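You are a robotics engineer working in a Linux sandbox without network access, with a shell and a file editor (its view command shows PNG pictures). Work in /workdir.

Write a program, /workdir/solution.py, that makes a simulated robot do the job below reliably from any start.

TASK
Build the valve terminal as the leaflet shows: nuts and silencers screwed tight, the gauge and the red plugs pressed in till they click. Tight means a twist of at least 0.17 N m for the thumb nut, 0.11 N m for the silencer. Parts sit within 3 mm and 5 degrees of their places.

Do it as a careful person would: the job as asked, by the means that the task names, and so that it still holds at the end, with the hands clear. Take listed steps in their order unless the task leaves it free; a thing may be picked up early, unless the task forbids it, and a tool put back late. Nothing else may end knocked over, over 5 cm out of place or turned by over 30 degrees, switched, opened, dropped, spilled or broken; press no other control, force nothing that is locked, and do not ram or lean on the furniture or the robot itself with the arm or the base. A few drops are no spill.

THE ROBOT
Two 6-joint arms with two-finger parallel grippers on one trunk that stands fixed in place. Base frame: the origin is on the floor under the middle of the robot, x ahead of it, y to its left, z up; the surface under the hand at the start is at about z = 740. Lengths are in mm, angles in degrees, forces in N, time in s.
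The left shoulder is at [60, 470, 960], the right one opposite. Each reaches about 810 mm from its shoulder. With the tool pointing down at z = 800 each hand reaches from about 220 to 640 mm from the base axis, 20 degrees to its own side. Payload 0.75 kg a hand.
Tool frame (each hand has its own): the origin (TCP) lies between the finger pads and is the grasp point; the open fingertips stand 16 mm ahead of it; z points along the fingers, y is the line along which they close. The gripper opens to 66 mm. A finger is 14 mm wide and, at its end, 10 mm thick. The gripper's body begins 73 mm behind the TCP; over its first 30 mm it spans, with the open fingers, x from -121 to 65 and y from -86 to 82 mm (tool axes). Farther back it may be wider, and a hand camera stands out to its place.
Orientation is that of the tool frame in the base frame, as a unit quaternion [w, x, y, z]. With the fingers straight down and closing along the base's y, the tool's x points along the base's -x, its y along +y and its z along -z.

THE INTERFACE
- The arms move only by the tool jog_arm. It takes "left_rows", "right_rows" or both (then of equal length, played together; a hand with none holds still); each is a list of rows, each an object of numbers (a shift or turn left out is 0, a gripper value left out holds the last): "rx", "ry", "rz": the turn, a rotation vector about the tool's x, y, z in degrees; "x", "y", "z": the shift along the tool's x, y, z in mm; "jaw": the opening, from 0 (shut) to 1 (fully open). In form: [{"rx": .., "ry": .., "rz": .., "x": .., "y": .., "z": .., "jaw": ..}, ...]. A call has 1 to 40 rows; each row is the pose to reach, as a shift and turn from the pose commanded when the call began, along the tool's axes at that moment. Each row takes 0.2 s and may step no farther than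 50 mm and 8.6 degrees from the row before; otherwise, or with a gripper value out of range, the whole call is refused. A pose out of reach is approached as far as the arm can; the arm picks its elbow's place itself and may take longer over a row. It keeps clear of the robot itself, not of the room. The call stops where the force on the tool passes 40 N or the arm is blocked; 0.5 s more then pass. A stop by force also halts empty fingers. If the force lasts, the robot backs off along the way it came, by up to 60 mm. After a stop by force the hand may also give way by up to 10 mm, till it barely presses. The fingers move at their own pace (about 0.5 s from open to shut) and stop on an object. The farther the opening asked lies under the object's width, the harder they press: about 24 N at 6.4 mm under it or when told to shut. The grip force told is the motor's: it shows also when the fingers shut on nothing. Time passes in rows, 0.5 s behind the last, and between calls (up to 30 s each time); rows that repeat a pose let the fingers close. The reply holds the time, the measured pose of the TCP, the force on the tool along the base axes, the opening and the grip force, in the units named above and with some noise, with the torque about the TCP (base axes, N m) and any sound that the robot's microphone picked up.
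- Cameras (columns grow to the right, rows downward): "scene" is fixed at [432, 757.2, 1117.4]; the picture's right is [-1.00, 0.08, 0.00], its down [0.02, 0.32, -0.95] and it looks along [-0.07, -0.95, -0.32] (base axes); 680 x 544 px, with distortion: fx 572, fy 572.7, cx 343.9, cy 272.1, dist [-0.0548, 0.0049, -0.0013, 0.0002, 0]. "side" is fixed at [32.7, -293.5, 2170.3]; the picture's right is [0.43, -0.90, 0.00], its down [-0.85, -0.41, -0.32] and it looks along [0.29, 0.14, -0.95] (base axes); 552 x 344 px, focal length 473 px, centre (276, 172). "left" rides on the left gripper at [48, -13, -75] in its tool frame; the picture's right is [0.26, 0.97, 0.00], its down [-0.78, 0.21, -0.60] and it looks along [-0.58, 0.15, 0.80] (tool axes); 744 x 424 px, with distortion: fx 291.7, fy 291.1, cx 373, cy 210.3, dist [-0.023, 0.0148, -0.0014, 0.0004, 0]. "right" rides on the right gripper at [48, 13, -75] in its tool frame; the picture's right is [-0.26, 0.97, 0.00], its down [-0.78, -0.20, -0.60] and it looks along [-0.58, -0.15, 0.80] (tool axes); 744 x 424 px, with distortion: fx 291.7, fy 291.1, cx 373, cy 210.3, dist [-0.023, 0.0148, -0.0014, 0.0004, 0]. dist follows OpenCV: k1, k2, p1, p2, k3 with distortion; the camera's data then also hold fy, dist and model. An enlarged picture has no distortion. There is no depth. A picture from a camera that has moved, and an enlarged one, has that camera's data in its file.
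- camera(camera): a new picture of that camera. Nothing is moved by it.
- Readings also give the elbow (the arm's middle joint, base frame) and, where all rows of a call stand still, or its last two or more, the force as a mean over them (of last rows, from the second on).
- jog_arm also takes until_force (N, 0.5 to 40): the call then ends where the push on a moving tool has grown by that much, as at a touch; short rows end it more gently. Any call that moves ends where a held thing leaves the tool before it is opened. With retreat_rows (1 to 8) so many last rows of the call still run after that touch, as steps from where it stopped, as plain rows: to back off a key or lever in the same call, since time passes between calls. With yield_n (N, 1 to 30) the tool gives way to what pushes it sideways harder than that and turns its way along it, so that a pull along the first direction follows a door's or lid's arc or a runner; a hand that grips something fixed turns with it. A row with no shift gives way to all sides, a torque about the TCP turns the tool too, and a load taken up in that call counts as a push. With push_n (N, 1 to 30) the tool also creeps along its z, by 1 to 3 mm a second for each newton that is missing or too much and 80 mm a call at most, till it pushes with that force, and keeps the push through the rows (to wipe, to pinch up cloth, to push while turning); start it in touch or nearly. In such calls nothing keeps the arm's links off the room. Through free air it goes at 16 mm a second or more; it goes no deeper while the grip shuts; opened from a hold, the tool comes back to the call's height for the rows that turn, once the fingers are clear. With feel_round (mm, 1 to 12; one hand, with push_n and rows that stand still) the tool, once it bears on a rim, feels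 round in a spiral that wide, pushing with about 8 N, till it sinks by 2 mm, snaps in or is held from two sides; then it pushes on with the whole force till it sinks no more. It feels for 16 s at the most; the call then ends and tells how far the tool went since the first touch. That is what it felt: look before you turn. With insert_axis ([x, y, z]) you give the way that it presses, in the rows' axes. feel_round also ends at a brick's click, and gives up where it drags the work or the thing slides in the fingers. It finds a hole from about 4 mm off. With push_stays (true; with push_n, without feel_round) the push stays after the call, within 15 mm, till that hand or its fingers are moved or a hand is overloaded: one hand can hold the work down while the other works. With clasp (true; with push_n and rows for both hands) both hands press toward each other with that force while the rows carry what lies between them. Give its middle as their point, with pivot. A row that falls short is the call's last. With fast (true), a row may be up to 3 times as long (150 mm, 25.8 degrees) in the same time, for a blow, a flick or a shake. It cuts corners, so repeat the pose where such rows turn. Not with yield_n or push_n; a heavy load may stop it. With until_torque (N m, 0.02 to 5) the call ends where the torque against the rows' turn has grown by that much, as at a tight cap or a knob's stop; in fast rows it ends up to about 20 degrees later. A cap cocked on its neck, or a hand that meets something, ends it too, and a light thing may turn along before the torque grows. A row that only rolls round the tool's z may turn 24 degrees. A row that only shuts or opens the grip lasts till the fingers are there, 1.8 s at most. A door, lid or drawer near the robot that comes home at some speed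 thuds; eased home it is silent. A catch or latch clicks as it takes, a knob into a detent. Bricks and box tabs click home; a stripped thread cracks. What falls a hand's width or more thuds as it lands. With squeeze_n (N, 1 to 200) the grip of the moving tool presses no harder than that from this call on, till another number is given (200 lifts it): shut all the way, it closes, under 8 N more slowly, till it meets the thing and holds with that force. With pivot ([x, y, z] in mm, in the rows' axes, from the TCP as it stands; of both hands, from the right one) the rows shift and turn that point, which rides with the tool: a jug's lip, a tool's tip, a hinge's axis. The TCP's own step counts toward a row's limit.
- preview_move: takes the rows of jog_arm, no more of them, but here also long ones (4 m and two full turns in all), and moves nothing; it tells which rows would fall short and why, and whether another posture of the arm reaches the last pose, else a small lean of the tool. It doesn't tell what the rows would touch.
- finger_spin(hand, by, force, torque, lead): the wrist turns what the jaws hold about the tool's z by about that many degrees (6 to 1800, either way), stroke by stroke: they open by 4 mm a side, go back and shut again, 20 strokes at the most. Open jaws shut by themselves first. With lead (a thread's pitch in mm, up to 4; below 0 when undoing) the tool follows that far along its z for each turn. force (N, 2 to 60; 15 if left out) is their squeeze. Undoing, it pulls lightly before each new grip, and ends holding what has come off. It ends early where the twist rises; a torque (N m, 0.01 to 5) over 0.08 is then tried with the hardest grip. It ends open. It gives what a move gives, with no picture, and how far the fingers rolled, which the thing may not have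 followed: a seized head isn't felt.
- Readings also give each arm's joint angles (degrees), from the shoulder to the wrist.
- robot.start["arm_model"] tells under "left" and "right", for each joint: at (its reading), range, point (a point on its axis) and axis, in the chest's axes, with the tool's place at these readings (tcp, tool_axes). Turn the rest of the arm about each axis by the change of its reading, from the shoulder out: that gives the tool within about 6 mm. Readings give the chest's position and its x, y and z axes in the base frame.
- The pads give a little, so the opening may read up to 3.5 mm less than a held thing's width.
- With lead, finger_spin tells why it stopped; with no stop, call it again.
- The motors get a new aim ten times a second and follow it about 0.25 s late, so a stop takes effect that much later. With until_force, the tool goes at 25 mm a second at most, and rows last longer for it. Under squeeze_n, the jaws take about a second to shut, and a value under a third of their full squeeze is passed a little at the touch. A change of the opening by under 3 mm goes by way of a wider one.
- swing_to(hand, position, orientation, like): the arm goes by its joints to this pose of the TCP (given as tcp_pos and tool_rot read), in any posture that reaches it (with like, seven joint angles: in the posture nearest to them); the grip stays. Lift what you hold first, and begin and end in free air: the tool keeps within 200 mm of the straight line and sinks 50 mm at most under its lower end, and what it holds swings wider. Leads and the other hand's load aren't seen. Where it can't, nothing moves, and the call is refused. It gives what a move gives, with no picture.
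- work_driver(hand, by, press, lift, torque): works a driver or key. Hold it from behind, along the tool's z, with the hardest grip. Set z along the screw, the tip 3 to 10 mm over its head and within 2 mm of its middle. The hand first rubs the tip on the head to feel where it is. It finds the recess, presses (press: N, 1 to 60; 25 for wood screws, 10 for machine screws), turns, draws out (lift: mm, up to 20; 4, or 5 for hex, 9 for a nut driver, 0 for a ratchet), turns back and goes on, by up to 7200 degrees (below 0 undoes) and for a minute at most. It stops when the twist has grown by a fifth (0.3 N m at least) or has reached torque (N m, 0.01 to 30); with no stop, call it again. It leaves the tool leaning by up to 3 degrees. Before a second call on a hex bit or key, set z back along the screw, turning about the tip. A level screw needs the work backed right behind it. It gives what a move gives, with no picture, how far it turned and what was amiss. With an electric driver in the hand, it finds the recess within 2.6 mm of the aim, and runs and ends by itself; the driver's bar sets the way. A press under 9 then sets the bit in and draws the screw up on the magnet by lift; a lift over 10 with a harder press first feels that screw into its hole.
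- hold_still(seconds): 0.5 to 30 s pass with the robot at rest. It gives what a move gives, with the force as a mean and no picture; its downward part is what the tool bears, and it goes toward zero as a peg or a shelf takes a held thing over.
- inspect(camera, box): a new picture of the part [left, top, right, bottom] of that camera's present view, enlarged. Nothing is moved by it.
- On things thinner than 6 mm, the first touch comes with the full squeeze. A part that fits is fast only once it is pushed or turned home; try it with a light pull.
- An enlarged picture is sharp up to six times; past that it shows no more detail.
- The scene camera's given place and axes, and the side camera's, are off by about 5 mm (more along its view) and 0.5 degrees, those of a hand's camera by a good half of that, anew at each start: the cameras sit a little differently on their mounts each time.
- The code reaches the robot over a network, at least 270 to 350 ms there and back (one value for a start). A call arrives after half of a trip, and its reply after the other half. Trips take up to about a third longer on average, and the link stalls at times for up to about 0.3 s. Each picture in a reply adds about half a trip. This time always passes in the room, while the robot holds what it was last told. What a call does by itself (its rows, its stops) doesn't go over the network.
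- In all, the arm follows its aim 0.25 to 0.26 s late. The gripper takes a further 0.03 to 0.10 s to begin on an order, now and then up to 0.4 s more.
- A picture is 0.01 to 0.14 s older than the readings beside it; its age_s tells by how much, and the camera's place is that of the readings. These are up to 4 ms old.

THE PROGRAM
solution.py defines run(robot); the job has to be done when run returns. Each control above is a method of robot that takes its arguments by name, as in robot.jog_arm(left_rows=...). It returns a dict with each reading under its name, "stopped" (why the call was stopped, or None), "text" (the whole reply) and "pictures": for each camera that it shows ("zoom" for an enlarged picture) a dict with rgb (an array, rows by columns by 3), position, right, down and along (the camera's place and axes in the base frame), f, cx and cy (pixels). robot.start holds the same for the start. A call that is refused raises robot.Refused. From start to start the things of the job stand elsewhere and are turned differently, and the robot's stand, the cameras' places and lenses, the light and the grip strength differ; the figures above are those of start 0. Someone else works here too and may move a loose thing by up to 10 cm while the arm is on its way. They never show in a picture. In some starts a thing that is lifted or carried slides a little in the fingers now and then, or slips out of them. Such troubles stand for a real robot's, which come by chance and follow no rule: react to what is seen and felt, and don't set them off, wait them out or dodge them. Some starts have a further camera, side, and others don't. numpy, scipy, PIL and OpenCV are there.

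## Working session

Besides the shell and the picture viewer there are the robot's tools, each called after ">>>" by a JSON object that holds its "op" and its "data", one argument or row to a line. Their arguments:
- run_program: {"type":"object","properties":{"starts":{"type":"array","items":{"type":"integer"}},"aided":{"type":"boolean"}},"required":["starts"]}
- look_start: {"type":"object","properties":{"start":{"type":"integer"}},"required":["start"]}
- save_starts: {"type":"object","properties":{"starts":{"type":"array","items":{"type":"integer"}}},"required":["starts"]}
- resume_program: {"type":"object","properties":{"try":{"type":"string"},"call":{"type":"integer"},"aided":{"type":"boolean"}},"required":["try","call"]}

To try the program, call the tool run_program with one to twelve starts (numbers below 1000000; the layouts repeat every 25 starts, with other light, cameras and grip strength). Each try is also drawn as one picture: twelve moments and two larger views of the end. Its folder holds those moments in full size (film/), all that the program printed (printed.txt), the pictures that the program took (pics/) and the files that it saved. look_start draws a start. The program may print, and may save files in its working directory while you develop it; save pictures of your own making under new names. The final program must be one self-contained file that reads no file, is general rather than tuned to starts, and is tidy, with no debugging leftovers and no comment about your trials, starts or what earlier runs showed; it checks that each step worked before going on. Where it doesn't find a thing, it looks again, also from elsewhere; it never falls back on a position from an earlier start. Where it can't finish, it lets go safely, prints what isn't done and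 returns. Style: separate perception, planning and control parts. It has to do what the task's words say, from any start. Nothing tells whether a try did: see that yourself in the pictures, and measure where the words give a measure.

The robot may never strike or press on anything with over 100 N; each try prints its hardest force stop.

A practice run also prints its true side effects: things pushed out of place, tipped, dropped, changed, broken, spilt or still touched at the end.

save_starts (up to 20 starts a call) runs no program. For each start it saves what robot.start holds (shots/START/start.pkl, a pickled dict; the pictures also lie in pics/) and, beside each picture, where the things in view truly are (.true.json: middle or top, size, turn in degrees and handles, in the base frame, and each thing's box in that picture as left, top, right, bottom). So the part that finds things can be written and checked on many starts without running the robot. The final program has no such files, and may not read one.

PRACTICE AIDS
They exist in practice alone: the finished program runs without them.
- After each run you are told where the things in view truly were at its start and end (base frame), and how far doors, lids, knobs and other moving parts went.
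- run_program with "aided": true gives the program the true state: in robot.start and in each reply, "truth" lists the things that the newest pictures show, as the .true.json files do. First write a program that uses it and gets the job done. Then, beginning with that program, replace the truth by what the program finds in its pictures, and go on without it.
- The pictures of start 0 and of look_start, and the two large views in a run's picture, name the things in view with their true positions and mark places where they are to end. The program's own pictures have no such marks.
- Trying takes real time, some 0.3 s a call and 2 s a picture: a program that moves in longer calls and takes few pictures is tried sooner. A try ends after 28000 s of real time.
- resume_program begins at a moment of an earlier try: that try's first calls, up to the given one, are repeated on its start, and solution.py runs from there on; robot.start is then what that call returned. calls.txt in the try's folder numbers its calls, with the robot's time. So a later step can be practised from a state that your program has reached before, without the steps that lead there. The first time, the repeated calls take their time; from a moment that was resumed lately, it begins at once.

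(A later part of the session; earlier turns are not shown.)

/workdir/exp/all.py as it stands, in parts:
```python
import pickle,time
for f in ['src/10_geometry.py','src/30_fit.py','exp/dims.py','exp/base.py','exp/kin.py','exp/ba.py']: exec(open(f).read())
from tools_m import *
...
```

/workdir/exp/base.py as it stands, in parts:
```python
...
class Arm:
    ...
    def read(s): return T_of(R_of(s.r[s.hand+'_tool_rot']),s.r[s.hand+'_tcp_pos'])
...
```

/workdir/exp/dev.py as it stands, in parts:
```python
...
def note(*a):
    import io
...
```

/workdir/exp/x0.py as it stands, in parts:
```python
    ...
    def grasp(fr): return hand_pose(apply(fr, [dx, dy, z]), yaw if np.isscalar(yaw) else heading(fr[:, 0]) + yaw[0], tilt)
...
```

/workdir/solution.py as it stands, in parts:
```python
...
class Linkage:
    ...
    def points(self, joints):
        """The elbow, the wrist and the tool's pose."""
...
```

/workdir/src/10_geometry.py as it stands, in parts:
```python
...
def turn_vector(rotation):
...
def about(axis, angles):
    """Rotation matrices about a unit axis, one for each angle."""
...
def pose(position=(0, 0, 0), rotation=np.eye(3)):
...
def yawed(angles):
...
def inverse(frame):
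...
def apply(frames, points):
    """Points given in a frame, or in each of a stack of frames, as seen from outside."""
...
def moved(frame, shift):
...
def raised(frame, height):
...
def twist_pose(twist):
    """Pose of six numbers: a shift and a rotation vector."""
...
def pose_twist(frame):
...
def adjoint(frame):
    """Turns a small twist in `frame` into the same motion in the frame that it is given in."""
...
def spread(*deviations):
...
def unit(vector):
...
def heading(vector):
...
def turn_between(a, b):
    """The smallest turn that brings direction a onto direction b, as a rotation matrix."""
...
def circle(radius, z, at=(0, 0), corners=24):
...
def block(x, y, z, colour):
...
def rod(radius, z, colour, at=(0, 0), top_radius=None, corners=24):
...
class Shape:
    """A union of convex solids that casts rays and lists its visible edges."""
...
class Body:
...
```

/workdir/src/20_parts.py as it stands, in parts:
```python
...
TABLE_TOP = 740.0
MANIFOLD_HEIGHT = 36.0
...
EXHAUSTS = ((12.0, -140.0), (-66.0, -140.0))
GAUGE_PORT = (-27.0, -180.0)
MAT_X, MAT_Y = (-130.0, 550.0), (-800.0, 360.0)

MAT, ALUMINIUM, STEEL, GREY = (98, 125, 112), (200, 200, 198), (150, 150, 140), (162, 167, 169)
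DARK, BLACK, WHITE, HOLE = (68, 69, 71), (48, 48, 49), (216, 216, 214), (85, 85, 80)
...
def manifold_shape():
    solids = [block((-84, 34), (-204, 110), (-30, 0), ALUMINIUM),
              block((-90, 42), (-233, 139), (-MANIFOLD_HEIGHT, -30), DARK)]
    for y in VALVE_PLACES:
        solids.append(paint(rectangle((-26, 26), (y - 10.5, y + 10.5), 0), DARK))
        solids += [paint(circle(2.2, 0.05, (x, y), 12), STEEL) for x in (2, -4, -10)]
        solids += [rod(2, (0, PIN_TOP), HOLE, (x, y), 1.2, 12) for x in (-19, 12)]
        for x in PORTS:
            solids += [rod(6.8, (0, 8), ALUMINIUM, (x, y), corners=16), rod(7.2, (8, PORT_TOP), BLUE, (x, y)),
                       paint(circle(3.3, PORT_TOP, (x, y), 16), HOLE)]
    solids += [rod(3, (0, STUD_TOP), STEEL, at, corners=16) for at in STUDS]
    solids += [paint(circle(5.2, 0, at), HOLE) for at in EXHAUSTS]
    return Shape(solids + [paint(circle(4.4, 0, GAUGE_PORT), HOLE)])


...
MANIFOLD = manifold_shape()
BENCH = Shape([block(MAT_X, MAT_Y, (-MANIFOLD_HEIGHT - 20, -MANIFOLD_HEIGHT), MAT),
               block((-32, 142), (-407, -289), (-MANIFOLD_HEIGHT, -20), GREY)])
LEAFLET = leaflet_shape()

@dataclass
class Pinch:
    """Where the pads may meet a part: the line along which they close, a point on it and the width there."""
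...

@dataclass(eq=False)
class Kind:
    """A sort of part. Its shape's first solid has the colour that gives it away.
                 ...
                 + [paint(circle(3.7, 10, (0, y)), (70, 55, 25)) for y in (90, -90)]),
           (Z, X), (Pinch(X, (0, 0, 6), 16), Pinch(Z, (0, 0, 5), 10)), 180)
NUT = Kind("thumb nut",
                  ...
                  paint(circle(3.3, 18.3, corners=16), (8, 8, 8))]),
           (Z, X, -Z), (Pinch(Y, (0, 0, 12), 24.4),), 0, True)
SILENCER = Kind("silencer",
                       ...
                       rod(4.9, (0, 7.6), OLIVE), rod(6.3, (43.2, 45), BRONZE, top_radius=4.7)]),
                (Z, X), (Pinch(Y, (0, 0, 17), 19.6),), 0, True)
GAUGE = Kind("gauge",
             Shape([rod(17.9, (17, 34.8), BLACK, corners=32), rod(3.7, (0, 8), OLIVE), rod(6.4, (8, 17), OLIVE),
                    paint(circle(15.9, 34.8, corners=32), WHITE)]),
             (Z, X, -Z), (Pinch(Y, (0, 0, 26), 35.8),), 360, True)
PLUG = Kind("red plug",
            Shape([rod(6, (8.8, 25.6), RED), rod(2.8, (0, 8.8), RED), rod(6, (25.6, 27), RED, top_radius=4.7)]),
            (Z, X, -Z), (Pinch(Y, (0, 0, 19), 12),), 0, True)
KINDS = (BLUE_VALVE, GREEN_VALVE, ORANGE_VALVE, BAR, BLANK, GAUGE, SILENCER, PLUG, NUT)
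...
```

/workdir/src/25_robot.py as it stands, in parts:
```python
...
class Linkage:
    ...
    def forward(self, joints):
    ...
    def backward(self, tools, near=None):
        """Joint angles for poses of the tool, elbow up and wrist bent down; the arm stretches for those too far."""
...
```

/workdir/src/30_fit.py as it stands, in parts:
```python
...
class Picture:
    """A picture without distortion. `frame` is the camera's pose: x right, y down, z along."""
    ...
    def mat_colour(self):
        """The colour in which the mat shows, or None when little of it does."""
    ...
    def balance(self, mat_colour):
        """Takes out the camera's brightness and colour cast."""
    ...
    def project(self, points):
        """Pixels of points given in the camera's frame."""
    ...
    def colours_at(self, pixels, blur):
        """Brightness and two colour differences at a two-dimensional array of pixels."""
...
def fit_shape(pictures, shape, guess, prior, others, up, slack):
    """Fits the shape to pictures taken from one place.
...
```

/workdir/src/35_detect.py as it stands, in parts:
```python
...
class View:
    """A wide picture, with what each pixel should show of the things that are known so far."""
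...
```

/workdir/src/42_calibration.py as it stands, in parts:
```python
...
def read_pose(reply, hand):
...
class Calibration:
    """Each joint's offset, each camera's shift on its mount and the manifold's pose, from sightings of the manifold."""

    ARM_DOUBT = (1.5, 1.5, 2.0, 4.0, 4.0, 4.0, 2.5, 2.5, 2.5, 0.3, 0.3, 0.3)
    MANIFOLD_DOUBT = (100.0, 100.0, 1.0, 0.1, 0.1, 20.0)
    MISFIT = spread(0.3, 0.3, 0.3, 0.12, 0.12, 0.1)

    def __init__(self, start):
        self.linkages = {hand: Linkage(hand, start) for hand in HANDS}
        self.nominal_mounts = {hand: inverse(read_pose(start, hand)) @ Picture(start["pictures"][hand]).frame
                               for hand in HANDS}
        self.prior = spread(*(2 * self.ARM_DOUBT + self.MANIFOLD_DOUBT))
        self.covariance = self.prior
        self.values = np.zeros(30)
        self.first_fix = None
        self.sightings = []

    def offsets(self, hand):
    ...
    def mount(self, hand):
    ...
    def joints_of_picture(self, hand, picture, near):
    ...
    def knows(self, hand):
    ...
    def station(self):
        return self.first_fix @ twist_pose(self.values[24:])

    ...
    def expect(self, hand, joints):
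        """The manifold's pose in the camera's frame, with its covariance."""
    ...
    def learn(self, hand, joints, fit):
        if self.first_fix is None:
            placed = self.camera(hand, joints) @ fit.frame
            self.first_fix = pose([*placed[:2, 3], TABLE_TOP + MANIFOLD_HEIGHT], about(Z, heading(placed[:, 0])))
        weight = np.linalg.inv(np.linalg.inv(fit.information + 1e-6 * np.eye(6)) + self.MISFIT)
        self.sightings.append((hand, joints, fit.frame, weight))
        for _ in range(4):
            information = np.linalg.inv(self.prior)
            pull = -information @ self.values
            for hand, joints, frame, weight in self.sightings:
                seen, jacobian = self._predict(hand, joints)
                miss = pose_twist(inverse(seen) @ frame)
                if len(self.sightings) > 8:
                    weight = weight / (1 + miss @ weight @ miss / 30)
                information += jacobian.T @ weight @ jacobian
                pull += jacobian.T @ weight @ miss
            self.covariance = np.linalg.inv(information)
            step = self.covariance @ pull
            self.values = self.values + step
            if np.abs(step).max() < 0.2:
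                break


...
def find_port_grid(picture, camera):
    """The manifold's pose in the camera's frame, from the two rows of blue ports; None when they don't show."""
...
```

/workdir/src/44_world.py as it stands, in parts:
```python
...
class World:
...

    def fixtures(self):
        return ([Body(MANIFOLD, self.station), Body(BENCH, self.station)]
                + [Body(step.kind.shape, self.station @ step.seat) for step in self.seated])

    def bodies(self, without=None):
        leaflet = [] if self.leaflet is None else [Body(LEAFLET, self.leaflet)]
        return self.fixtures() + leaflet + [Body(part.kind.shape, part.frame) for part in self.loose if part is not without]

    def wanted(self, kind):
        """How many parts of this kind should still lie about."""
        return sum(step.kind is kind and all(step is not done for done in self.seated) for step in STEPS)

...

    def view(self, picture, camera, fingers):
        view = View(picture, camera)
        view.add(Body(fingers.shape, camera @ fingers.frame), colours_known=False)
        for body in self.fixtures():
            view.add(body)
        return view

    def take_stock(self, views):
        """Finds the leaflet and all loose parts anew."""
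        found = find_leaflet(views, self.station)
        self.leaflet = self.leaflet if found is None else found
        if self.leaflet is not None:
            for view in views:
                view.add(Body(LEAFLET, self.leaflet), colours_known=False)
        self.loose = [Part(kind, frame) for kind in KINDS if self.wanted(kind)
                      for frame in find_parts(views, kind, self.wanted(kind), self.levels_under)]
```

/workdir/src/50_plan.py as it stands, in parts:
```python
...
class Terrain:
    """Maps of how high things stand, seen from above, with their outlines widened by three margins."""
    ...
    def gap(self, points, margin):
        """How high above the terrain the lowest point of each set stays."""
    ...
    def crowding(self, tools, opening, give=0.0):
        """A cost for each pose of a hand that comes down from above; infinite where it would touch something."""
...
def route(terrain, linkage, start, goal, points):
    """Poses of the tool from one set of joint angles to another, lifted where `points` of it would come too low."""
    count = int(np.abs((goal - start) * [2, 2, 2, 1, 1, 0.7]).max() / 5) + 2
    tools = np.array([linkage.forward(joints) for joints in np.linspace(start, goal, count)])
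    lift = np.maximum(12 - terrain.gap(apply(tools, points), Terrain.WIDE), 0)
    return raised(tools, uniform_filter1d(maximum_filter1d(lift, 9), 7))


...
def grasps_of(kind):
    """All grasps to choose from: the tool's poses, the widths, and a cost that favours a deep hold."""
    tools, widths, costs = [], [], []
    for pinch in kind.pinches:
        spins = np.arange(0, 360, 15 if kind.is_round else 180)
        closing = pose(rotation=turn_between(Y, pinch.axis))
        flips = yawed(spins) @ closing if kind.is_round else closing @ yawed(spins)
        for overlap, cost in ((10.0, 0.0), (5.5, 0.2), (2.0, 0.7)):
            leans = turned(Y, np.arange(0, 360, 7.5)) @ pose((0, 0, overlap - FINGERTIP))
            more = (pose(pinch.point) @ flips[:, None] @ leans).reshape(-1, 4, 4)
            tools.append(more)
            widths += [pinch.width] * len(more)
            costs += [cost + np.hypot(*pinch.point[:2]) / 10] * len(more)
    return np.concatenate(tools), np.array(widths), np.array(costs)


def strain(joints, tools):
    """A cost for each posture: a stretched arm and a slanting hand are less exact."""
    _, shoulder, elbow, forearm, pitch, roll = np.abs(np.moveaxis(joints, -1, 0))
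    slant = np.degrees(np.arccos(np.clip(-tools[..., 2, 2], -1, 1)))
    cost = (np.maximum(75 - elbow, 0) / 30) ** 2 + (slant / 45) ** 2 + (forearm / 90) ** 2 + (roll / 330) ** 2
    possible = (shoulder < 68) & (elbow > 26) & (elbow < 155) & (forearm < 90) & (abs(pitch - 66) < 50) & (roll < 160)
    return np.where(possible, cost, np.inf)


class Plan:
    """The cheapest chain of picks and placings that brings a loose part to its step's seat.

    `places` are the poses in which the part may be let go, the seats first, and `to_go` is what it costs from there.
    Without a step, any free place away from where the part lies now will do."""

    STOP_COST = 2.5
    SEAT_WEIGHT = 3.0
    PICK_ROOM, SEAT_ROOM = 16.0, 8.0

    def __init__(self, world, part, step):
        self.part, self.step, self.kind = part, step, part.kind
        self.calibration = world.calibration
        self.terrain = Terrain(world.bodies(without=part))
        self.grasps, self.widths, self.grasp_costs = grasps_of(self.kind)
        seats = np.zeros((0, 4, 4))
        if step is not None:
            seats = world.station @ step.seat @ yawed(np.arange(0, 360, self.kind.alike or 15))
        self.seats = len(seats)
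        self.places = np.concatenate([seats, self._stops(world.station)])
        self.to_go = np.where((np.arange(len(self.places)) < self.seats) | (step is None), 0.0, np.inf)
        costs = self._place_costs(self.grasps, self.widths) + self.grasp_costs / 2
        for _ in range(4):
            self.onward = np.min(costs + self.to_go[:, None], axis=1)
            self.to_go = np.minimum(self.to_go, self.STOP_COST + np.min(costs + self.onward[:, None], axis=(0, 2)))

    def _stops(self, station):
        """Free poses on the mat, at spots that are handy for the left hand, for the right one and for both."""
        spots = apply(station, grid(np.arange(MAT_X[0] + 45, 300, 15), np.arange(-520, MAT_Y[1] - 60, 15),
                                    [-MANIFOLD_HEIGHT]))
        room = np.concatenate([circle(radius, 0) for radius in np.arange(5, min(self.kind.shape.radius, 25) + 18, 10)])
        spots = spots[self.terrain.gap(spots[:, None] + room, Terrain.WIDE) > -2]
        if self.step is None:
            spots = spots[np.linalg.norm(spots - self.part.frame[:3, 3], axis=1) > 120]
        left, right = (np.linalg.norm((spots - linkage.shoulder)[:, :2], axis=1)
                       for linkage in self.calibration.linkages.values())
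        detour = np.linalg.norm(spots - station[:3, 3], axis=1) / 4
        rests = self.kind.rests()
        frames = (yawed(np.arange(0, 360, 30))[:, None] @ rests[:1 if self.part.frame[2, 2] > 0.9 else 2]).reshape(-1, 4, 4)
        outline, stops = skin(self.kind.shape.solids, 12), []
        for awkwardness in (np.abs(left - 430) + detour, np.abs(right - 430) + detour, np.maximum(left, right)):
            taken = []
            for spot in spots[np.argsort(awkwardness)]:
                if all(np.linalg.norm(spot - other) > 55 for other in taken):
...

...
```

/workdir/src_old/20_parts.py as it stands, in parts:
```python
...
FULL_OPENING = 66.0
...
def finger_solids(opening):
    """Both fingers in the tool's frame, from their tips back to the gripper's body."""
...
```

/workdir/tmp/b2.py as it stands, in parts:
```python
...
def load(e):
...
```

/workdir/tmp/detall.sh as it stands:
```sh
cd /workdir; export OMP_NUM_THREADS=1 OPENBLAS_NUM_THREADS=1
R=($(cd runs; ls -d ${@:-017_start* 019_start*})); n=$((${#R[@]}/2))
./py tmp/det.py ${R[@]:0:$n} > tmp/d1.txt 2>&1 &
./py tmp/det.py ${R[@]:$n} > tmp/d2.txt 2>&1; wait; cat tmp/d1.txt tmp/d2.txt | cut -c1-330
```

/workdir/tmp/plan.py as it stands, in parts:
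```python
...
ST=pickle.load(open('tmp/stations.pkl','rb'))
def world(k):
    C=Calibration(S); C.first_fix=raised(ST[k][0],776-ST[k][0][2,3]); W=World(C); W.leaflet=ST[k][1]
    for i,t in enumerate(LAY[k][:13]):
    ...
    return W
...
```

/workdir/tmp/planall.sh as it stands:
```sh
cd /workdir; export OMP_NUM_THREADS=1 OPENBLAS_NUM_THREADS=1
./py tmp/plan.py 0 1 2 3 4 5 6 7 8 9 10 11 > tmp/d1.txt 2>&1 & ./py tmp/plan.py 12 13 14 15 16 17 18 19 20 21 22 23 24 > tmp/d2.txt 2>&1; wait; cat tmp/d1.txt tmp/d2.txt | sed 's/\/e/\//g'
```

View /workdir/tmp/a.png

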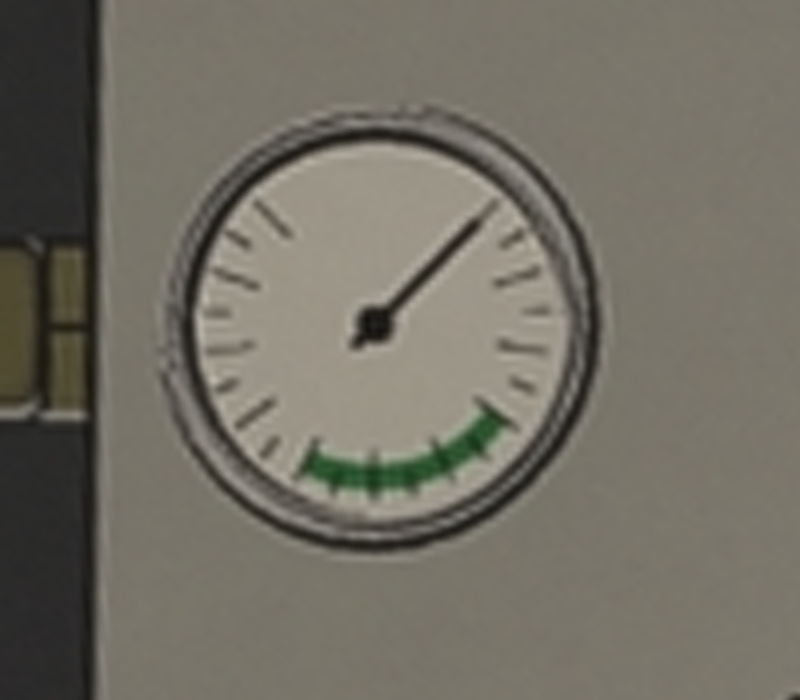

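```bash
cd /workdir
./py - <<'E'
s=open('src/20_parts.py').read()
s=s.replace("(Pinch(X, (0, 0, 6), 16), Pinch(Z, (0, 0, 5), 10))","(Pinch(X, (0, 0, 6.2), 16), Pinch(Z, (0, 0, 5), 10))")
s=s.replace("(Pinch(Y, (0, 0, 12), 24.4),)","(Pinch(Y, (0, 0, 12), 24.4), Pinch(Z, (0, 0, 9.2), 18.3))")
s=s.replace("(Pinch(Y, (0, 0, 17), 19.6),)","(Pinch(Y, (0, 0, 17), 19.6), Pinch(Z, (0, 0, 22.5), 45))")
s=s.replace("(Pinch(Y, (0, 0, 26), 35.8),)","(Pinch(Y, (0, 0, 26), 35.8), Pinch(Z, (0, 0, 17.4), 34.8))")
s=s.replace("(Pinch(Y, (0, 0, 19), 12),)","(Pinch(Y, (0, 0, 19), 12), Pinch(Z, (0, 0, 13.5), 27))")
s=s.replace("GAUGE_PORT = (-27.0, -180.0)\n","GAUGE_PORT = (-27.0, -180.0)\nDIAL_HEIGHT, ARC_RADIUS, ARC_ANGLE = 34.8, 13.0, 13.5\n")
s=s.replace("rod(17.9, (17, 34.8)","rod(17.9, (17, DIAL_HEIGHT)").replace("circle(15.9, 34.8,","circle(15.9, DIAL_HEIGHT,")
s=s.replace("              block((-90, 42), (-233, 139), (-MANIFOLD_HEIGHT, -30), DARK)]","              block((-90, 42), (-233, 139), (-MANIFOLD_HEIGHT, -30), DARK)]")
open('src/20_parts.py','w').write(s)

s=open('src/50_plan.py').read()
s=s.replace('''        spins = np.arange(0, 360, 15 if kind.is_round else 180)
        closing = pose(rotation=turn_between(Y, pinch.axis))
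        flips = yawed(spins) @ closing if kind.is_round else closing @ yawed(spins)
        for overlap, cost in ((10.0, 0.0), (5.5, 0.2), (2.0, 0.7)):''','''        closing = pose(rotation=turn_between(Y, pinch.axis))
        across = kind.is_round and pinch.axis[2] == 0
        flips = yawed(np.arange(0, 360, 15)) @ closing if across else closing @ yawed([0, 180])
        extra = np.hypot(*pinch.point[:2]) / 10 + 2 * (kind.is_round and not across)
        for overlap, cost in ((10.0, 0.0), (5.5, 0.2), (1.7, 0.7)):''')
s=s.replace("[cost + np.hypot(*pinch.point[:2]) / 10] * len(more)","[cost + extra] * len(more)")
s=s.replace("(roll / 330) ** 2\n    possible = (shoulder < 68)","(roll / 330) ** 2\n    cost += np.maximum(shoulder - 64, 0) ** 2 / 10\n    possible = (shoulder < 69.2)")
s=s.replace('''    lift = np.maximum(12 - terrain.gap(apply(tools, points), Terrain.WIDE), 0)
''','''    points = apply(tools, points)
    lift = np.maximum(12 - np.minimum(terrain.gap(points, Terrain.WIDE), points[..., 2].min(1) - TABLE_TOP - 45), 0)
''')
s=s.replace('''    """Poses of the tool from one set of joint angles to another, lifted where `points` of it would come too low."""''','''    """Poses of the tool from one set of joint angles to another, lifted so that `points` of it pass over all that is
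    known, and over any part that may have been moved."""''')
s=s.replace('''        if self.step is None:
            spots = spots[np.linalg.norm(spots - self.part.frame[:3, 3], axis=1) > 120]
''','''        if self.away_from is not None:
            spots = spots[np.linalg.norm(spots - self.away_from.frame[:3, 3], axis=1) > self.away_from.kind.shape.radius + 90]
''')
s=s.replace('''    Without a step, any free place away from where the part lies now will do."""''','''    Without a step, any free place will do that lies away from the part `away_from`."""''')
s=s.replace('''    def __init__(self, world, part, step):
        self.part, self.step, self.kind = part, step, part.kind''','''    def __init__(self, world, part, step, away_from=None):
        self.part, self.step, self.kind, self.away_from = part, step, part.kind, away_from''')
s+='''
    def free_roll(self, tool, opening, least, most):
        """The widest range of rolls, between these limits, that the open hand can make from this pose."""
        rolls = np.r_[np.arange(0, least, -5)[:0:-1], np.arange(0, most, 5)]
        blocked = np.isinf(self.terrain.crowding(tool @ yawed(rolls), opening, give=1.0))
        return max(rolls[blocked & (rolls < 0)] + 5, default=rolls[0]), min(rolls[blocked & (rolls > 0)] - 5, default=rolls[-1])
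'''
open('src/50_plan.py','w').write(s)

s=open('src/42_calibration.py').read()
s=s.replace("MANIFOLD_DOUBT = (100.0, 100.0, 1.0, 0.1, 0.1, 20.0)","MANIFOLD_DOUBT = (200.0, 200.0, 1.0, 0.005, 0.005, 20.0)\n    AHEAD = pose((400, -60, TABLE_TOP + MANIFOLD_HEIGHT))")
s=s.replace("        self.first_fix = None\n","")
s=s.replace("self.first_fix @ twist_pose","self.AHEAD @ twist_pose")
s=s.replace('''        if self.first_fix is None:
            placed = self.camera(hand, joints) @ fit.frame
            self.first_fix = pose([*placed[:2, 3], TABLE_TOP + MANIFOLD_HEIGHT], about(Z, heading(placed[:, 0])))
''','')
s=s.replace("for _ in range(4):\n            information = np.linalg.inv(self.prior)","for _ in range(6):\n            information = np.linalg.inv(self.prior)")
open('src/42_calibration.py','w').write(s)
s=open('tmp/plan.py').read()
s=s.replace("C.first_fix=raised(ST[k][0],776-ST[k][0][2,3])","C.AHEAD=pose([*ST[k][0][:2,3],776])")
open('tmp/plan.py','w').write(s)

s=open('src/30_fit.py').read()
s+='''

def dial_turn(picture, frame):
    """How far a fitted gauge must be turned about its axis to match the green arc on its dial."""
    ring = circle(ARC_RADIUS, DIAL_HEIGHT, corners=180)
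    green = -picture.colours_at(picture.project(apply(frame, ring))[None], 1)[0, :, 1]
    return heading(np.clip((green - np.median(green)) / np.ptp(green) - 0.25, 0, 0.25) @ ring) - ARC_ANGLE
'''
open('src/30_fit.py','w').write(s)

s=open('src/44_world.py').read()
s=s.replace('''    def fixtures(self):
        return ([Body(MANIFOLD, self.station), Body(BENCH, self.station)]
                + [Body(step.kind.shape, self.station @ step.seat) for step in self.seated])

    def bodies(self, without=None):
        leaflet = [] if self.leaflet is None else [Body(LEAFLET, self.leaflet)]
        return self.fixtures() + leaflet + [Body(part.kind.shape, part.frame) for part in self.loose if part is not without]
''','''    def fixtures(self, without=None):
        return ([Body(shape, self.station) for shape in (MANIFOLD, BENCH) if shape is not without]
                + [Body(step.kind.shape, self.station @ step.seat) for step in self.seated if step is not without])

    def bodies(self, without=None):
        """All that is known, save one shape, seated step or loose part."""
        return (self.fixtures(without) + ([] if self.leaflet is None else [Body(LEAFLET, self.leaflet)])
                + [Body(part.kind.shape, part.frame) for part in self.loose if part is not without])
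''')
s=s.replace("all(step is not done for done in self.seated)","step not in self.seated")
a=s.index("    def view(self"); b=s.index("    def take_stock")
s=s[:a]+s[b:]
open('src/44_world.py','w').write(s)
s=open('src/20_parts.py').read()
s=s.replace("@dataclass\nclass Step:","@dataclass(eq=False)\nclass Step:")
open('src/20_parts.py','w').write(s)
E
cat > src/46_eye.py <<'E'


class Eye:
    """What the camera on one hand tells of the station, of a loose part and of the part in the hand."""

    def __init__(self, robot, arm, world):
        self.robot, self.arm, self.world = robot, arm, world
        self.hand, self.calibration = arm.hand, world.calibration
        self.mat_colour = np.array(MAT)
        self.pictures, self.joints = [], None

    @property
    def camera(self):
        return self.calibration.camera(self.hand, self.joints)

    def _fingers(self):
        return Body(Shape(finger_solids(self.arm.opening)), self.camera @ inverse(self.calibration.mount(self.hand)))

    def shoot(self, focus=None, margin=14.0):
        """Takes a picture, and an enlarged one of the body in focus."""
        wide = Picture(self.robot.camera(camera=self.hand)["pictures"][self.hand])
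        self.joints = self.calibration.joints_of_picture(self.hand, wide, self.arm.joints)
        if wide.mat_colour() is not None:
            self.mat_colour = wide.mat_colour()
        self.pictures = [wide]
        if focus is not None:
            shape = focus.shape
            around = shape.middle + (shape.corners - shape.middle) * (1 + margin / shape.radius)
            pixels = wide.project(apply(inverse(self.camera) @ focus.frame, around))
            size = wide.size * np.clip(np.max(np.ptp(pixels, axis=0) / wide.size), 1 / 6, 1)
            corner = np.clip((pixels.min(0) + pixels.max(0) - size) / 2, 0, wide.size - size)
            if size[0] < 0.85 * wide.size[0]:
                box = np.r_[corner, corner + size].round().astype(int).tolist()
                self.pictures.append(Picture(self.robot.inspect(camera=self.hand, box=box)["pictures"]["zoom"]))
        for picture in self.pictures:
            picture.balance(self.mat_colour)

    def view(self):
        """A new wide picture in which to look for loose parts."""
        self.shoot()
        view = View(self.pictures[0], self.camera)
        view.add(self._fingers(), colours_known=False)
        for body in self.world.fixtures():
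            view.add(body)
        return view

    def _fit(self, shape, guess, prior, others, slack, pictures=None):
        """Fits a shape to the last pictures; `guess` and `others` are given in the base frame, the fit in the camera's."""
        back = inverse(self.camera)
        others = [Body(body.shape, back @ body.frame) for body in others + [self._fingers()]]
        fit = fit_shape(pictures or self.pictures, shape, back @ guess, prior, others, back[:3, 2], slack)
        note_fit(self, shape, back @ guess, fit, others)
        return fit

    def _fit_part(self, kind, guess, doubts, axes, others, slack):
        """The pose of a part near a guess, or None. Each doubt is tried in turn, along these axes, till one fits well."""
        into_part, best = np.kron(np.eye(2), guess[:3, :3].T @ axes), None
        for doubt in doubts:
            prior = into_part @ spread(*doubt) @ into_part.T
            fit = self._fit(kind.shape, guess, prior, others, max(slack, 2 * doubt[0]), self.pictures[::-1])
            if best is None or fit.support > best.support + 0.04:
                best = fit
            if best.support > 0.68:
                break
        if best.support < 0.45 or best.samples < 40:
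            return None
        if kind is GAUGE and best.frame[:3, 2] @ unit(best.frame[:3, 3]) < -0.3:
            best.frame = best.frame @ yawed(dial_turn(self.pictures[-1], best.frame))
        return self.camera @ best.frame

    def station(self, held=()):
        """The station's pose as the last pictures show it, or None. Each sighting improves the calibration."""
        if self.calibration.knows(self.hand):
            seen, prior = self.calibration.expect(self.hand, self.joints)
        else:
            seen, prior = find_port_grid(self.pictures[0], self.camera), spread(4, 4, 8, 5, 8, 2)
            if seen is None:
                return None
        for slack in (2 * np.sqrt(prior[0, 0] + prior[1, 1]), 3):
            shift = self.camera @ seen @ inverse(self.world.station)
            others = [Body(body.shape, shift @ body.frame) for body in self.world.fixtures(without=MANIFOLD)]
            fit = self._fit(MANIFOLD, self.camera @ seen, prior, others + list(held), slack)
            seen = fit.frame
            if slack < 4 and fit.support > 0.72:
                self.calibration.learn(self.hand, self.joints, fit)
                return self.camera @ fit.frame
        return None

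    def loose_part(self, part):
        """Where a loose part lies, from near by; None when it is not there."""
        self.shoot(Body(part.kind.shape, part.frame))
        return self._fit_part(part.kind, part.frame, [(5, 5, 1.5, 0.4, 0.4, 5), (7, 7, 4, 5, 5, 10)], np.eye(3),
                              self.world.bodies(without=part), 10)

    def held_part(self, part, grasp, over_station=False):
        """The tool's pose in the frame of the part that it holds, and the station's pose; either may be None."""
        tool = self.arm.tool
        body = Body(part.kind.shape, tool @ inverse(grasp.tool))
        self.shoot(body, margin=18)
        station = self.station([body]) if over_station else None
        tool = self.calibration.tool(self.hand, self.joints)
        doubts = [(1.5, 0.7, 0.7 if part.kind.is_round else 1.5, 0.7, 2, 2), (5, 1.5, 5, 2, 10, 6)]
        frame = self._fit_part(part.kind, tool @ inverse(grasp.tool), doubts, tool[:3, :3],
                               self.world.bodies(without=part), 3)
        return None if frame is None else inverse(frame) @ tool, station

    def seated_part(self, step, without):
        """Where the step's part is near its seat, and where that seat is; the first is None when it is not there."""
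        body = Body(step.kind.shape, self.world.station @ step.seat)
        self.shoot(body)
        station = self.station([body])
        seat = (self.world.station if station is None else station) @ step.seat
        doubts = [(0.7, 0.7, 2, 1.5, 1.5, 1.5), (4, 4, 6, 8, 8, 8)]
        return self._fit_part(step.kind, seat, doubts, np.eye(3), self.world.bodies(without=without), 3), seat
E
cat > src/60_arm.py <<'E'


# ======================================================================================
# Control: one arm, whose joints rest short of their aim by their friction
# ======================================================================================

class Trouble(Exception):
    """Something did not go as planned."""


def quaternion(rotation):
    x, y, z, w = Rotation.from_matrix(rotation).as_quat()
    return [float(w), float(x), float(y), float(z)]


class Arm:
    """`aim` is what the joints were last told, `joints` what they read, and `tool` is where the hand truly is."""

    RUN_UP = np.array([0.4, 0.7, 0.8, 0.8, 0.8, 0.8])
    STIFFNESS = np.array([1.5, 4.6, 4.0, 0.25, 0.65, 0.25])
    MOST_SHOULDER = 69.8

    def __init__(self, robot, hand, calibration):
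        self.robot, self.hand, self.calibration = robot, hand, calibration
        self.linkage = calibration.linkages[hand]
        self._read(robot.start)
        self.aim = self.joints
        self.way = np.ones(6)
        self.lag_rising = np.array([-0.15, 0.25, -0.1, -0.25, -0.25, -0.25])
        self.lag_falling = np.array([0.15, 2.3, 0.85, 0.25, 0.25, 0.25])

    def _read(self, reply):
        coarse = np.delete(reply[self.hand + "_joint angles"], 2)
        fine = self.linkage.backward(read_pose(reply, self.hand), coarse)
        self.joints = coarse if np.abs(fine - coarse).max() > 1 else fine
        self.opening = reply[self.hand + "_gripper_width"]
        self.torque = np.array(reply[self.hand + "_wrist_torque"])
        self.heard = str(reply.get("heard") or "")

    @property
    def tool(self):
        return self.calibration.tool(self.hand, self.joints)

    def joints_for(self, tools):
        return self.calibration.joints_for(self.hand, tools)

    def _lag(self, way):
        return np.where(way > 0, self.lag_rising, self.lag_falling)

    def _within_range(self, aim):
        return np.clip(aim, [-170, -100, 16, -170, 5, -172], [170, self.MOST_SHOULDER, 172, 170, 124, 172])

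    def jog(self, rows, **options):
        reply = self.robot.jog_arm(**{self.hand + "_rows": rows}, **options)
        self._read(reply)
        return reply["stopped"]

    def play(self, aims, opening=None):
        """Sends joint aims as rows, with more rows between those that lie far apart."""
        steps, last = [], self.aim
        for aim in map(self._within_range, aims):
            change = pose_twist(inverse(self.linkage.forward(last)) @ self.linkage.forward(aim))
            count = int(max(np.linalg.norm(change[:3]) / 42, np.linalg.norm(change[3:]) / 7.5,
                            np.abs(aim - last).max() / 8)) + 1
            steps += list(np.linspace(last, aim, count + 1)[1:])
            last = aim
        for first in range(0, len(steps), 40):
            back = inverse(self.linkage.forward(self.aim))
            rows = [dict(zip(("x", "y", "z", "rx", "ry", "rz"), pose_twist(back @ self.linkage.forward(aim)).tolist()))
                    for aim in steps[first:first + 40]]
            if opening is not None:
                rows[0]["jaw"] = float(np.clip(opening / FULL_OPENING, 0, 1))
            stopped = self.jog(rows)
            self.aim = self.joints if stopped else steps[first:first + 40][-1]
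            if stopped:
                raise Trouble(f"the {self.hand} arm was stopped: {stopped}")

    def swing(self, aim):
        """Aims at these joint angles by the robot's own means, which is more exact than rows and makes the aim known."""
        aim = self._within_range(aim)
        tool = self.linkage.forward(aim)
        try:
            reply = self.robot.swing_to(hand=self.hand, position=tool[:3, 3].tolist(),
                                        orientation=quaternion(tool[:3, :3]), like=np.insert(aim, 2, 0).tolist())
        except self.robot.Refused:
            self.play([aim] * 2)
            return
        self._read(reply)
        self.aim = self.joints if reply["stopped"] else aim
        if reply["stopped"]:
            raise Trouble(f"the {self.hand} arm was stopped: {reply['stopped']}")

    def follow(self, path, opening=None):
        """Follows joint angles, each joint's aim leading it by its lag."""
        aims, turning_point = [], self.joints
        for joints in path:
            self.way = np.where((joints - turning_point) * self.way < -0.15, -self.way, self.way)
            turning_point = np.where((joints - turning_point) * self.way > 0, joints, turning_point)
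            aims.append(joints - self._lag(self.way))
        self.play(aims + aims[-1:], opening)

    def go_straight(self, tool, step=9.0):
        begin = self.tool
        change = pose_twist(inverse(begin) @ tool)
        count = int(max(np.linalg.norm(change[:3]) / step, np.linalg.norm(change[3:]) / 5)) + 1
        self.follow([self.joints_for(begin @ twist_pose(change * share)) for share in np.linspace(0, 1, count + 1)[1:]])

    def travel(self, tools, goal, opening=None):
        """Goes straight up to the first pose, along them all and straight down to the goal."""
        if tools[0, 2, 3] > self.tool[2, 3] + 4:
            self.go_straight(tools[0])
        self.follow(self.joints_for(tools[1:]), opening)
        if tools[-1, 2, 3] > goal[2, 3] + 2:
            self.go_straight(goal)

    def _jacobian(self, tip):
        """How one degree of each joint shifts the tip (a point in the tool's frame) and turns the tool."""
        twists = self.linkage.twists(self.joints + self.calibration.offsets(self.hand))
        return adjoint(pose(-apply(self.tool, tip))) @ twists

    def arrive(self, tool, tip):
        """Comes to the pose with a short run-up that leaves all joints ready to go on downward.

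        Waist and forearm are left ready for opposite sides, so that `steer` can go either way."""
        goal = self.joints_for(tool)
        way = np.where(self.joints_for(raised(tool, -10)) - goal < -0.05, -1.0, 1.0)
        shifts = self._jacobian(tip)[:3]
        way[:3] = -way[3] * np.sign(shifts[:, 0] @ shifts[:, 3]), 1, 1
        self.swing(goal - way * self.RUN_UP - self._lag(-way))
        self.swing(goal - self._lag(way))
        self.way, lag = way, np.clip(self.joints - self.aim, self._lag(way) - 0.7, self._lag(way) + 0.7)
        self.lag_rising = np.where(way > 0, lag, self.lag_rising)
        self.lag_falling = np.where(way < 0, lag, self.lag_falling)
        note("arrive", self.miss(tool, tip), self.joints - goal, self.joints - self.aim)

    def miss(self, tool, tip):
        """The shift of the tip and the turn that would bring the hand to the pose, in the base frame."""
        now = self.tool
        return np.r_[apply(tool, tip) - apply(now, tip), turn_vector(tool[:3, :3] @ now[:3, :3].T)]

    def steer(self, tool, tip, lever):
        """Steps toward a near pose without turning any joint back. An error of yaw counts as at `lever` mm."""
        weights = np.array([1, 1, 0.4, 0.5, 0.5, np.radians(max(lever, 15))])
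        steps = nnls(weights[:, None] * self._jacobian(tip) * self.way, weights * self.miss(tool, tip))[0]
        self.swing(self.aim + steps * self.way)
        note("steer", self.miss(tool, tip))

    def descend(self, tool, tip, lever, to=0.0, give=3.0):
        """Steers down till the tip is `to` mm above its place in that pose, or till something holds it back by `give`
        mm. Returns the height that is left."""
        height, held_back = -self.miss(tool, tip)[2], 0.0
        for _ in range(20):
            if height < to + 0.5 or held_back > give:
                break
            wanted = max(to, height - np.clip(0.55 * (height - to), 2.2, 12))
            self.steer(raised(tool, wanted), tip, lever)
            step, height = height - wanted, -self.miss(tool, tip)[2]
            held_back = held_back + height - wanted if height - wanted > 0.5 * step else 0.0
        return height

    def slack_aim(self):
        """The aim at which the arm stays where it is and presses on nothing."""
        return self.joints - (self.lag_rising + self.lag_falling) / 2

    def leaning_aim(self, force):
        """The aim at which the arm is ready to sink and presses down with about that force."""
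        aim = self.slack_aim()
        aim[1] = self.joints[1] - self.lag_rising[1]
        return aim - np.degrees(self._jacobian(np.zeros(3))[2]) / 1000 * force / self.STIFFNESS

    def grip(self, opening):
        self.play([self.aim] * 2, opening)

    def roll(self, by):
        """Rolls the hand about its own axis, and returns the torque with which it then pushes on that way."""
        count = int(np.ceil(abs(by) / 22))
        rows = [{"rz": float(by * min(index + 1, count) / count)} for index in range(count + 1)]
        stopped = self.jog(rows)
        self.aim = self.joints if stopped else self.aim + np.r_[0, 0, 0, 0, 0, by * self.linkage.sense[5]]
        if stopped:
            raise Trouble(f"the {self.hand} wrist was stopped: {stopped}")
        return -np.sign(by) * self.torque @ self.tool[:3, 2]

    def feel_in(self, force):
        """Lets the robot feel round for a hole and push the part in; returns what was heard meanwhile."""
        self.jog([{}] * 3, push_n=force, feel_round=3)
        heard = self.heard
        self.swing(self.slack_aim())
        return heard
E
grep -n "rolled\|opened" runs/01[1-3]_start0/notes.txt | cut -c1-200 | head -20; ./py - <<'E'
import pickle
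L=pickle.load(open('runs/010_start0/log.pkl','rb'))
for k,e in enumerate(L):
    if isinstance(e[2],dict) and (e[2].get('heard') or e[2].get('stopped')): print(k,e[0],{a:b for a,b in e[1].items() if 'rows' not in a},repr(e[2].get('heard')),repr(e[2].get('stopped'))[:150])
E
```

```text
runs/011_start0/notes.txt:61:[73 171] rolled [  -0.06    0.19    3.47   -0.92    0.93 -148.65] F [1.5, 2.7, 16.1] [-0.48, 0.18, 0.11] w 18.6 lag [-0.69 -0.31 -0.23  1.2   0.44 -2.89]
runs/011_start0/notes.txt:62:[75 174] opened [   0.51    0.17    3.67   -0.75    0.79 -148.54] F [2.2, 1.3, -1.4] [-0.13, 0.3, 0.0] w 27.4 lag [-0.    1.14  0.44 -0.03 -0.11  0.03]
runs/011_start0/notes.txt:64:[79 184] rolled [   0.68    1.01    2.97   -0.89    0.62 -148.29] F [0.7, 0.2, 8.3] [-0.17, 0.11, 0.12] w 18.5 lag [ 0.12  0.05 -0.12  0.    0.03 -0.26]
runs/011_start0/notes.txt:65:[81 187] opened [   1.22    1.03    2.97   -0.74    0.64 -148.29] F [1.9, 1.4, -0.8] [-0.12, 0.26, -0.01] w 27.7 lag [-0.06  1.15  0.47  0.12 -0.19 -0.03]
runs/011_start0/notes.txt:67:[85 198] rolled [   1.17    1.21    2.37   -0.9     0.62 -147.56] F [0.7, 1.5, 8.8] [-0.2, 0.1, 0.12] w 18.7 lag [ 0.18 -0.07  0.06  0.11 -0.27 -0.65]
runs/011_start0/notes.txt:68:[87 200] opened [   1.15    0.94    2.57   -1.03    0.45 -147.57] F [-0.5, -0.4, -0.5] [-0.15, 0.29, -0.02] w 27.4 lag [-0.02  1.17  0.38  0.04  0.13  0.07]
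runs/011_start0/notes.txt:70:[91 211] rolled [   1.05    1.61    1.57   -0.9     0.62 -146.69] F [0.2, 2.2, 4.8] [-0.21, 0.04, 0.09] w 18.6 lag [ 0.19 -0.05  0.1   0.23 -0.41 -0.66]
runs/011_start0/notes.txt:71:[93 214] opened [   1.78    2.28    1.37   -0.44    0.66 -146.8 ] F [6.0, 4.2, 0.9] [-0.23, 0.25, 0.03] w 27.6 lag [ 0.03  1.13  0.56  0.05 -0.48  0.21]
runs/011_start0/notes.txt:73:[97 224] rolled [   0.57    0.75    0.57   -1.33    0.27 -146.58] F [-2.2, -1.1, 7.2] [0.07, 0.05, -0.04] w 18.6 lag [ 0.07  0.02 -0.09  0.04 -0.07 -0.17]
runs/011_start0/notes.txt:74:[99 227] opened [   1.1     0.61    0.78   -1.31    0.11 -146.59] F [-2.3, -2.0, -0.9] [-0.11, 0.23, -0.04] w 27.5 lag [-0.03  1.18  0.36  0.01  0.03  0.08]
runs/011_start0/notes.txt:76:[103 238] rolled [   0.22    0.36   -0.92   -1.42   -0.36 -145.35] F [-2.5, -1.9, 6.1] [-0.04, -0.13, 0.27] w 18.6 lag [ 0.23  0.02  0.19  0.01 -0.2  -1.01]
runs/011_start0/notes.txt:77:[105 241] opened [   0.6    -0.07   -0.7    -1.38   -0.81 -145.35] F [0.4, -0.5, -1.9] [-0.01, 0.21, -0.02] w 27.8 lag [ 0.07  1.17  0.38 -0.29  0.08  0.39]
runs/011_start0/notes.txt:79:[109 251] rolled [   0.29    0.32   -0.9    -1.38   -0.81 -144.12] F [-3.2, -1.7, 7.1] [-0.03, -0.18, 0.35] w 18.6 lag [ 0.1  -0.14  0.02 -0.12 -0.02 -1.12]
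runs/011_start0/notes.txt:80:[111 254] opened [   0.74   -0.06   -0.69   -1.35   -1.11 -143.97] F [0.7, 0.1, -2.7] [-0.03, 0.15, -0.03] w 27.7 lag [ 0.01  1.17  0.38 -0.14  0.05  0.07]
runs/011_start0/notes.txt:82:[115 264] rolled [   0.92    0.88   -0.79   -1.05   -1.08 -142.63] F [0.7, 0.4, 10.4] [0.36, -0.06, 0.25] w 18.7 lag [ 0.21 -0.14  0.07 -0.17 -0.16 -1.2 ]
runs/011_start0/notes.txt:83:[117 267] opened [   1.22    0.88   -0.69   -1.06   -1.08 -142.63] F [6.5, 4.8, -0.8] [-0.1, 0.31, 0.0] w 27.9 lag [-0.06  1.17  0.41  0.16 -0.04 -0.05]
runs/011_start0/notes.txt:85:[121 278] rolled [   0.23    0.23   -0.79   -1.36   -1.11 -141.5 ] F [-3.4, -1.1, 8.7] [0.29, -0.13, 0.3] w 18.7 lag [ 0.18 -0.21  0.19  0.01 -0.05 -1.21]
runs/011_start0/notes.txt:86:[123 280] opened [   0.95    0.23   -0.38   -1.17   -1.54 -141.5 ] F [0.7, 0.5, -1.4] [-0.15, 0.23, -0.02] w 27.5 lag [ 0.11  1.15  0.36 -0.33 -0.    0.44]
46 finger_spin {'hand': 'right', 'by': 1080, 'lead': 1.0, 'torque': 0.25} None 'the grip shut on nothing'
47 finger_spin {'hand': 'right', 'by': 1080, 'lead': 1.0, 'torque': 0.25} None 'the jaws are shut, and hold nothing'
71 jog_arm {'push_n': 12, 'feel_round': 3} 'snap' 'stopped in row 3 (right hand): it sank and bears again, or is held from two sides; the commanded pose is now the measured one'
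96 jog_arm {'push_n': 12, 'feel_round': 3} None 'stopped in row 3 (right hand): it sank and bears again, or is held from two sides; the commanded pose is now the measured one'
127 jog_arm {'push_n': 12, 'feel_round': 3} 'snap' 'stopped in row 3 (right hand): it sank and bears again, or is held from two sides; the commanded pose is now the measured one'
```

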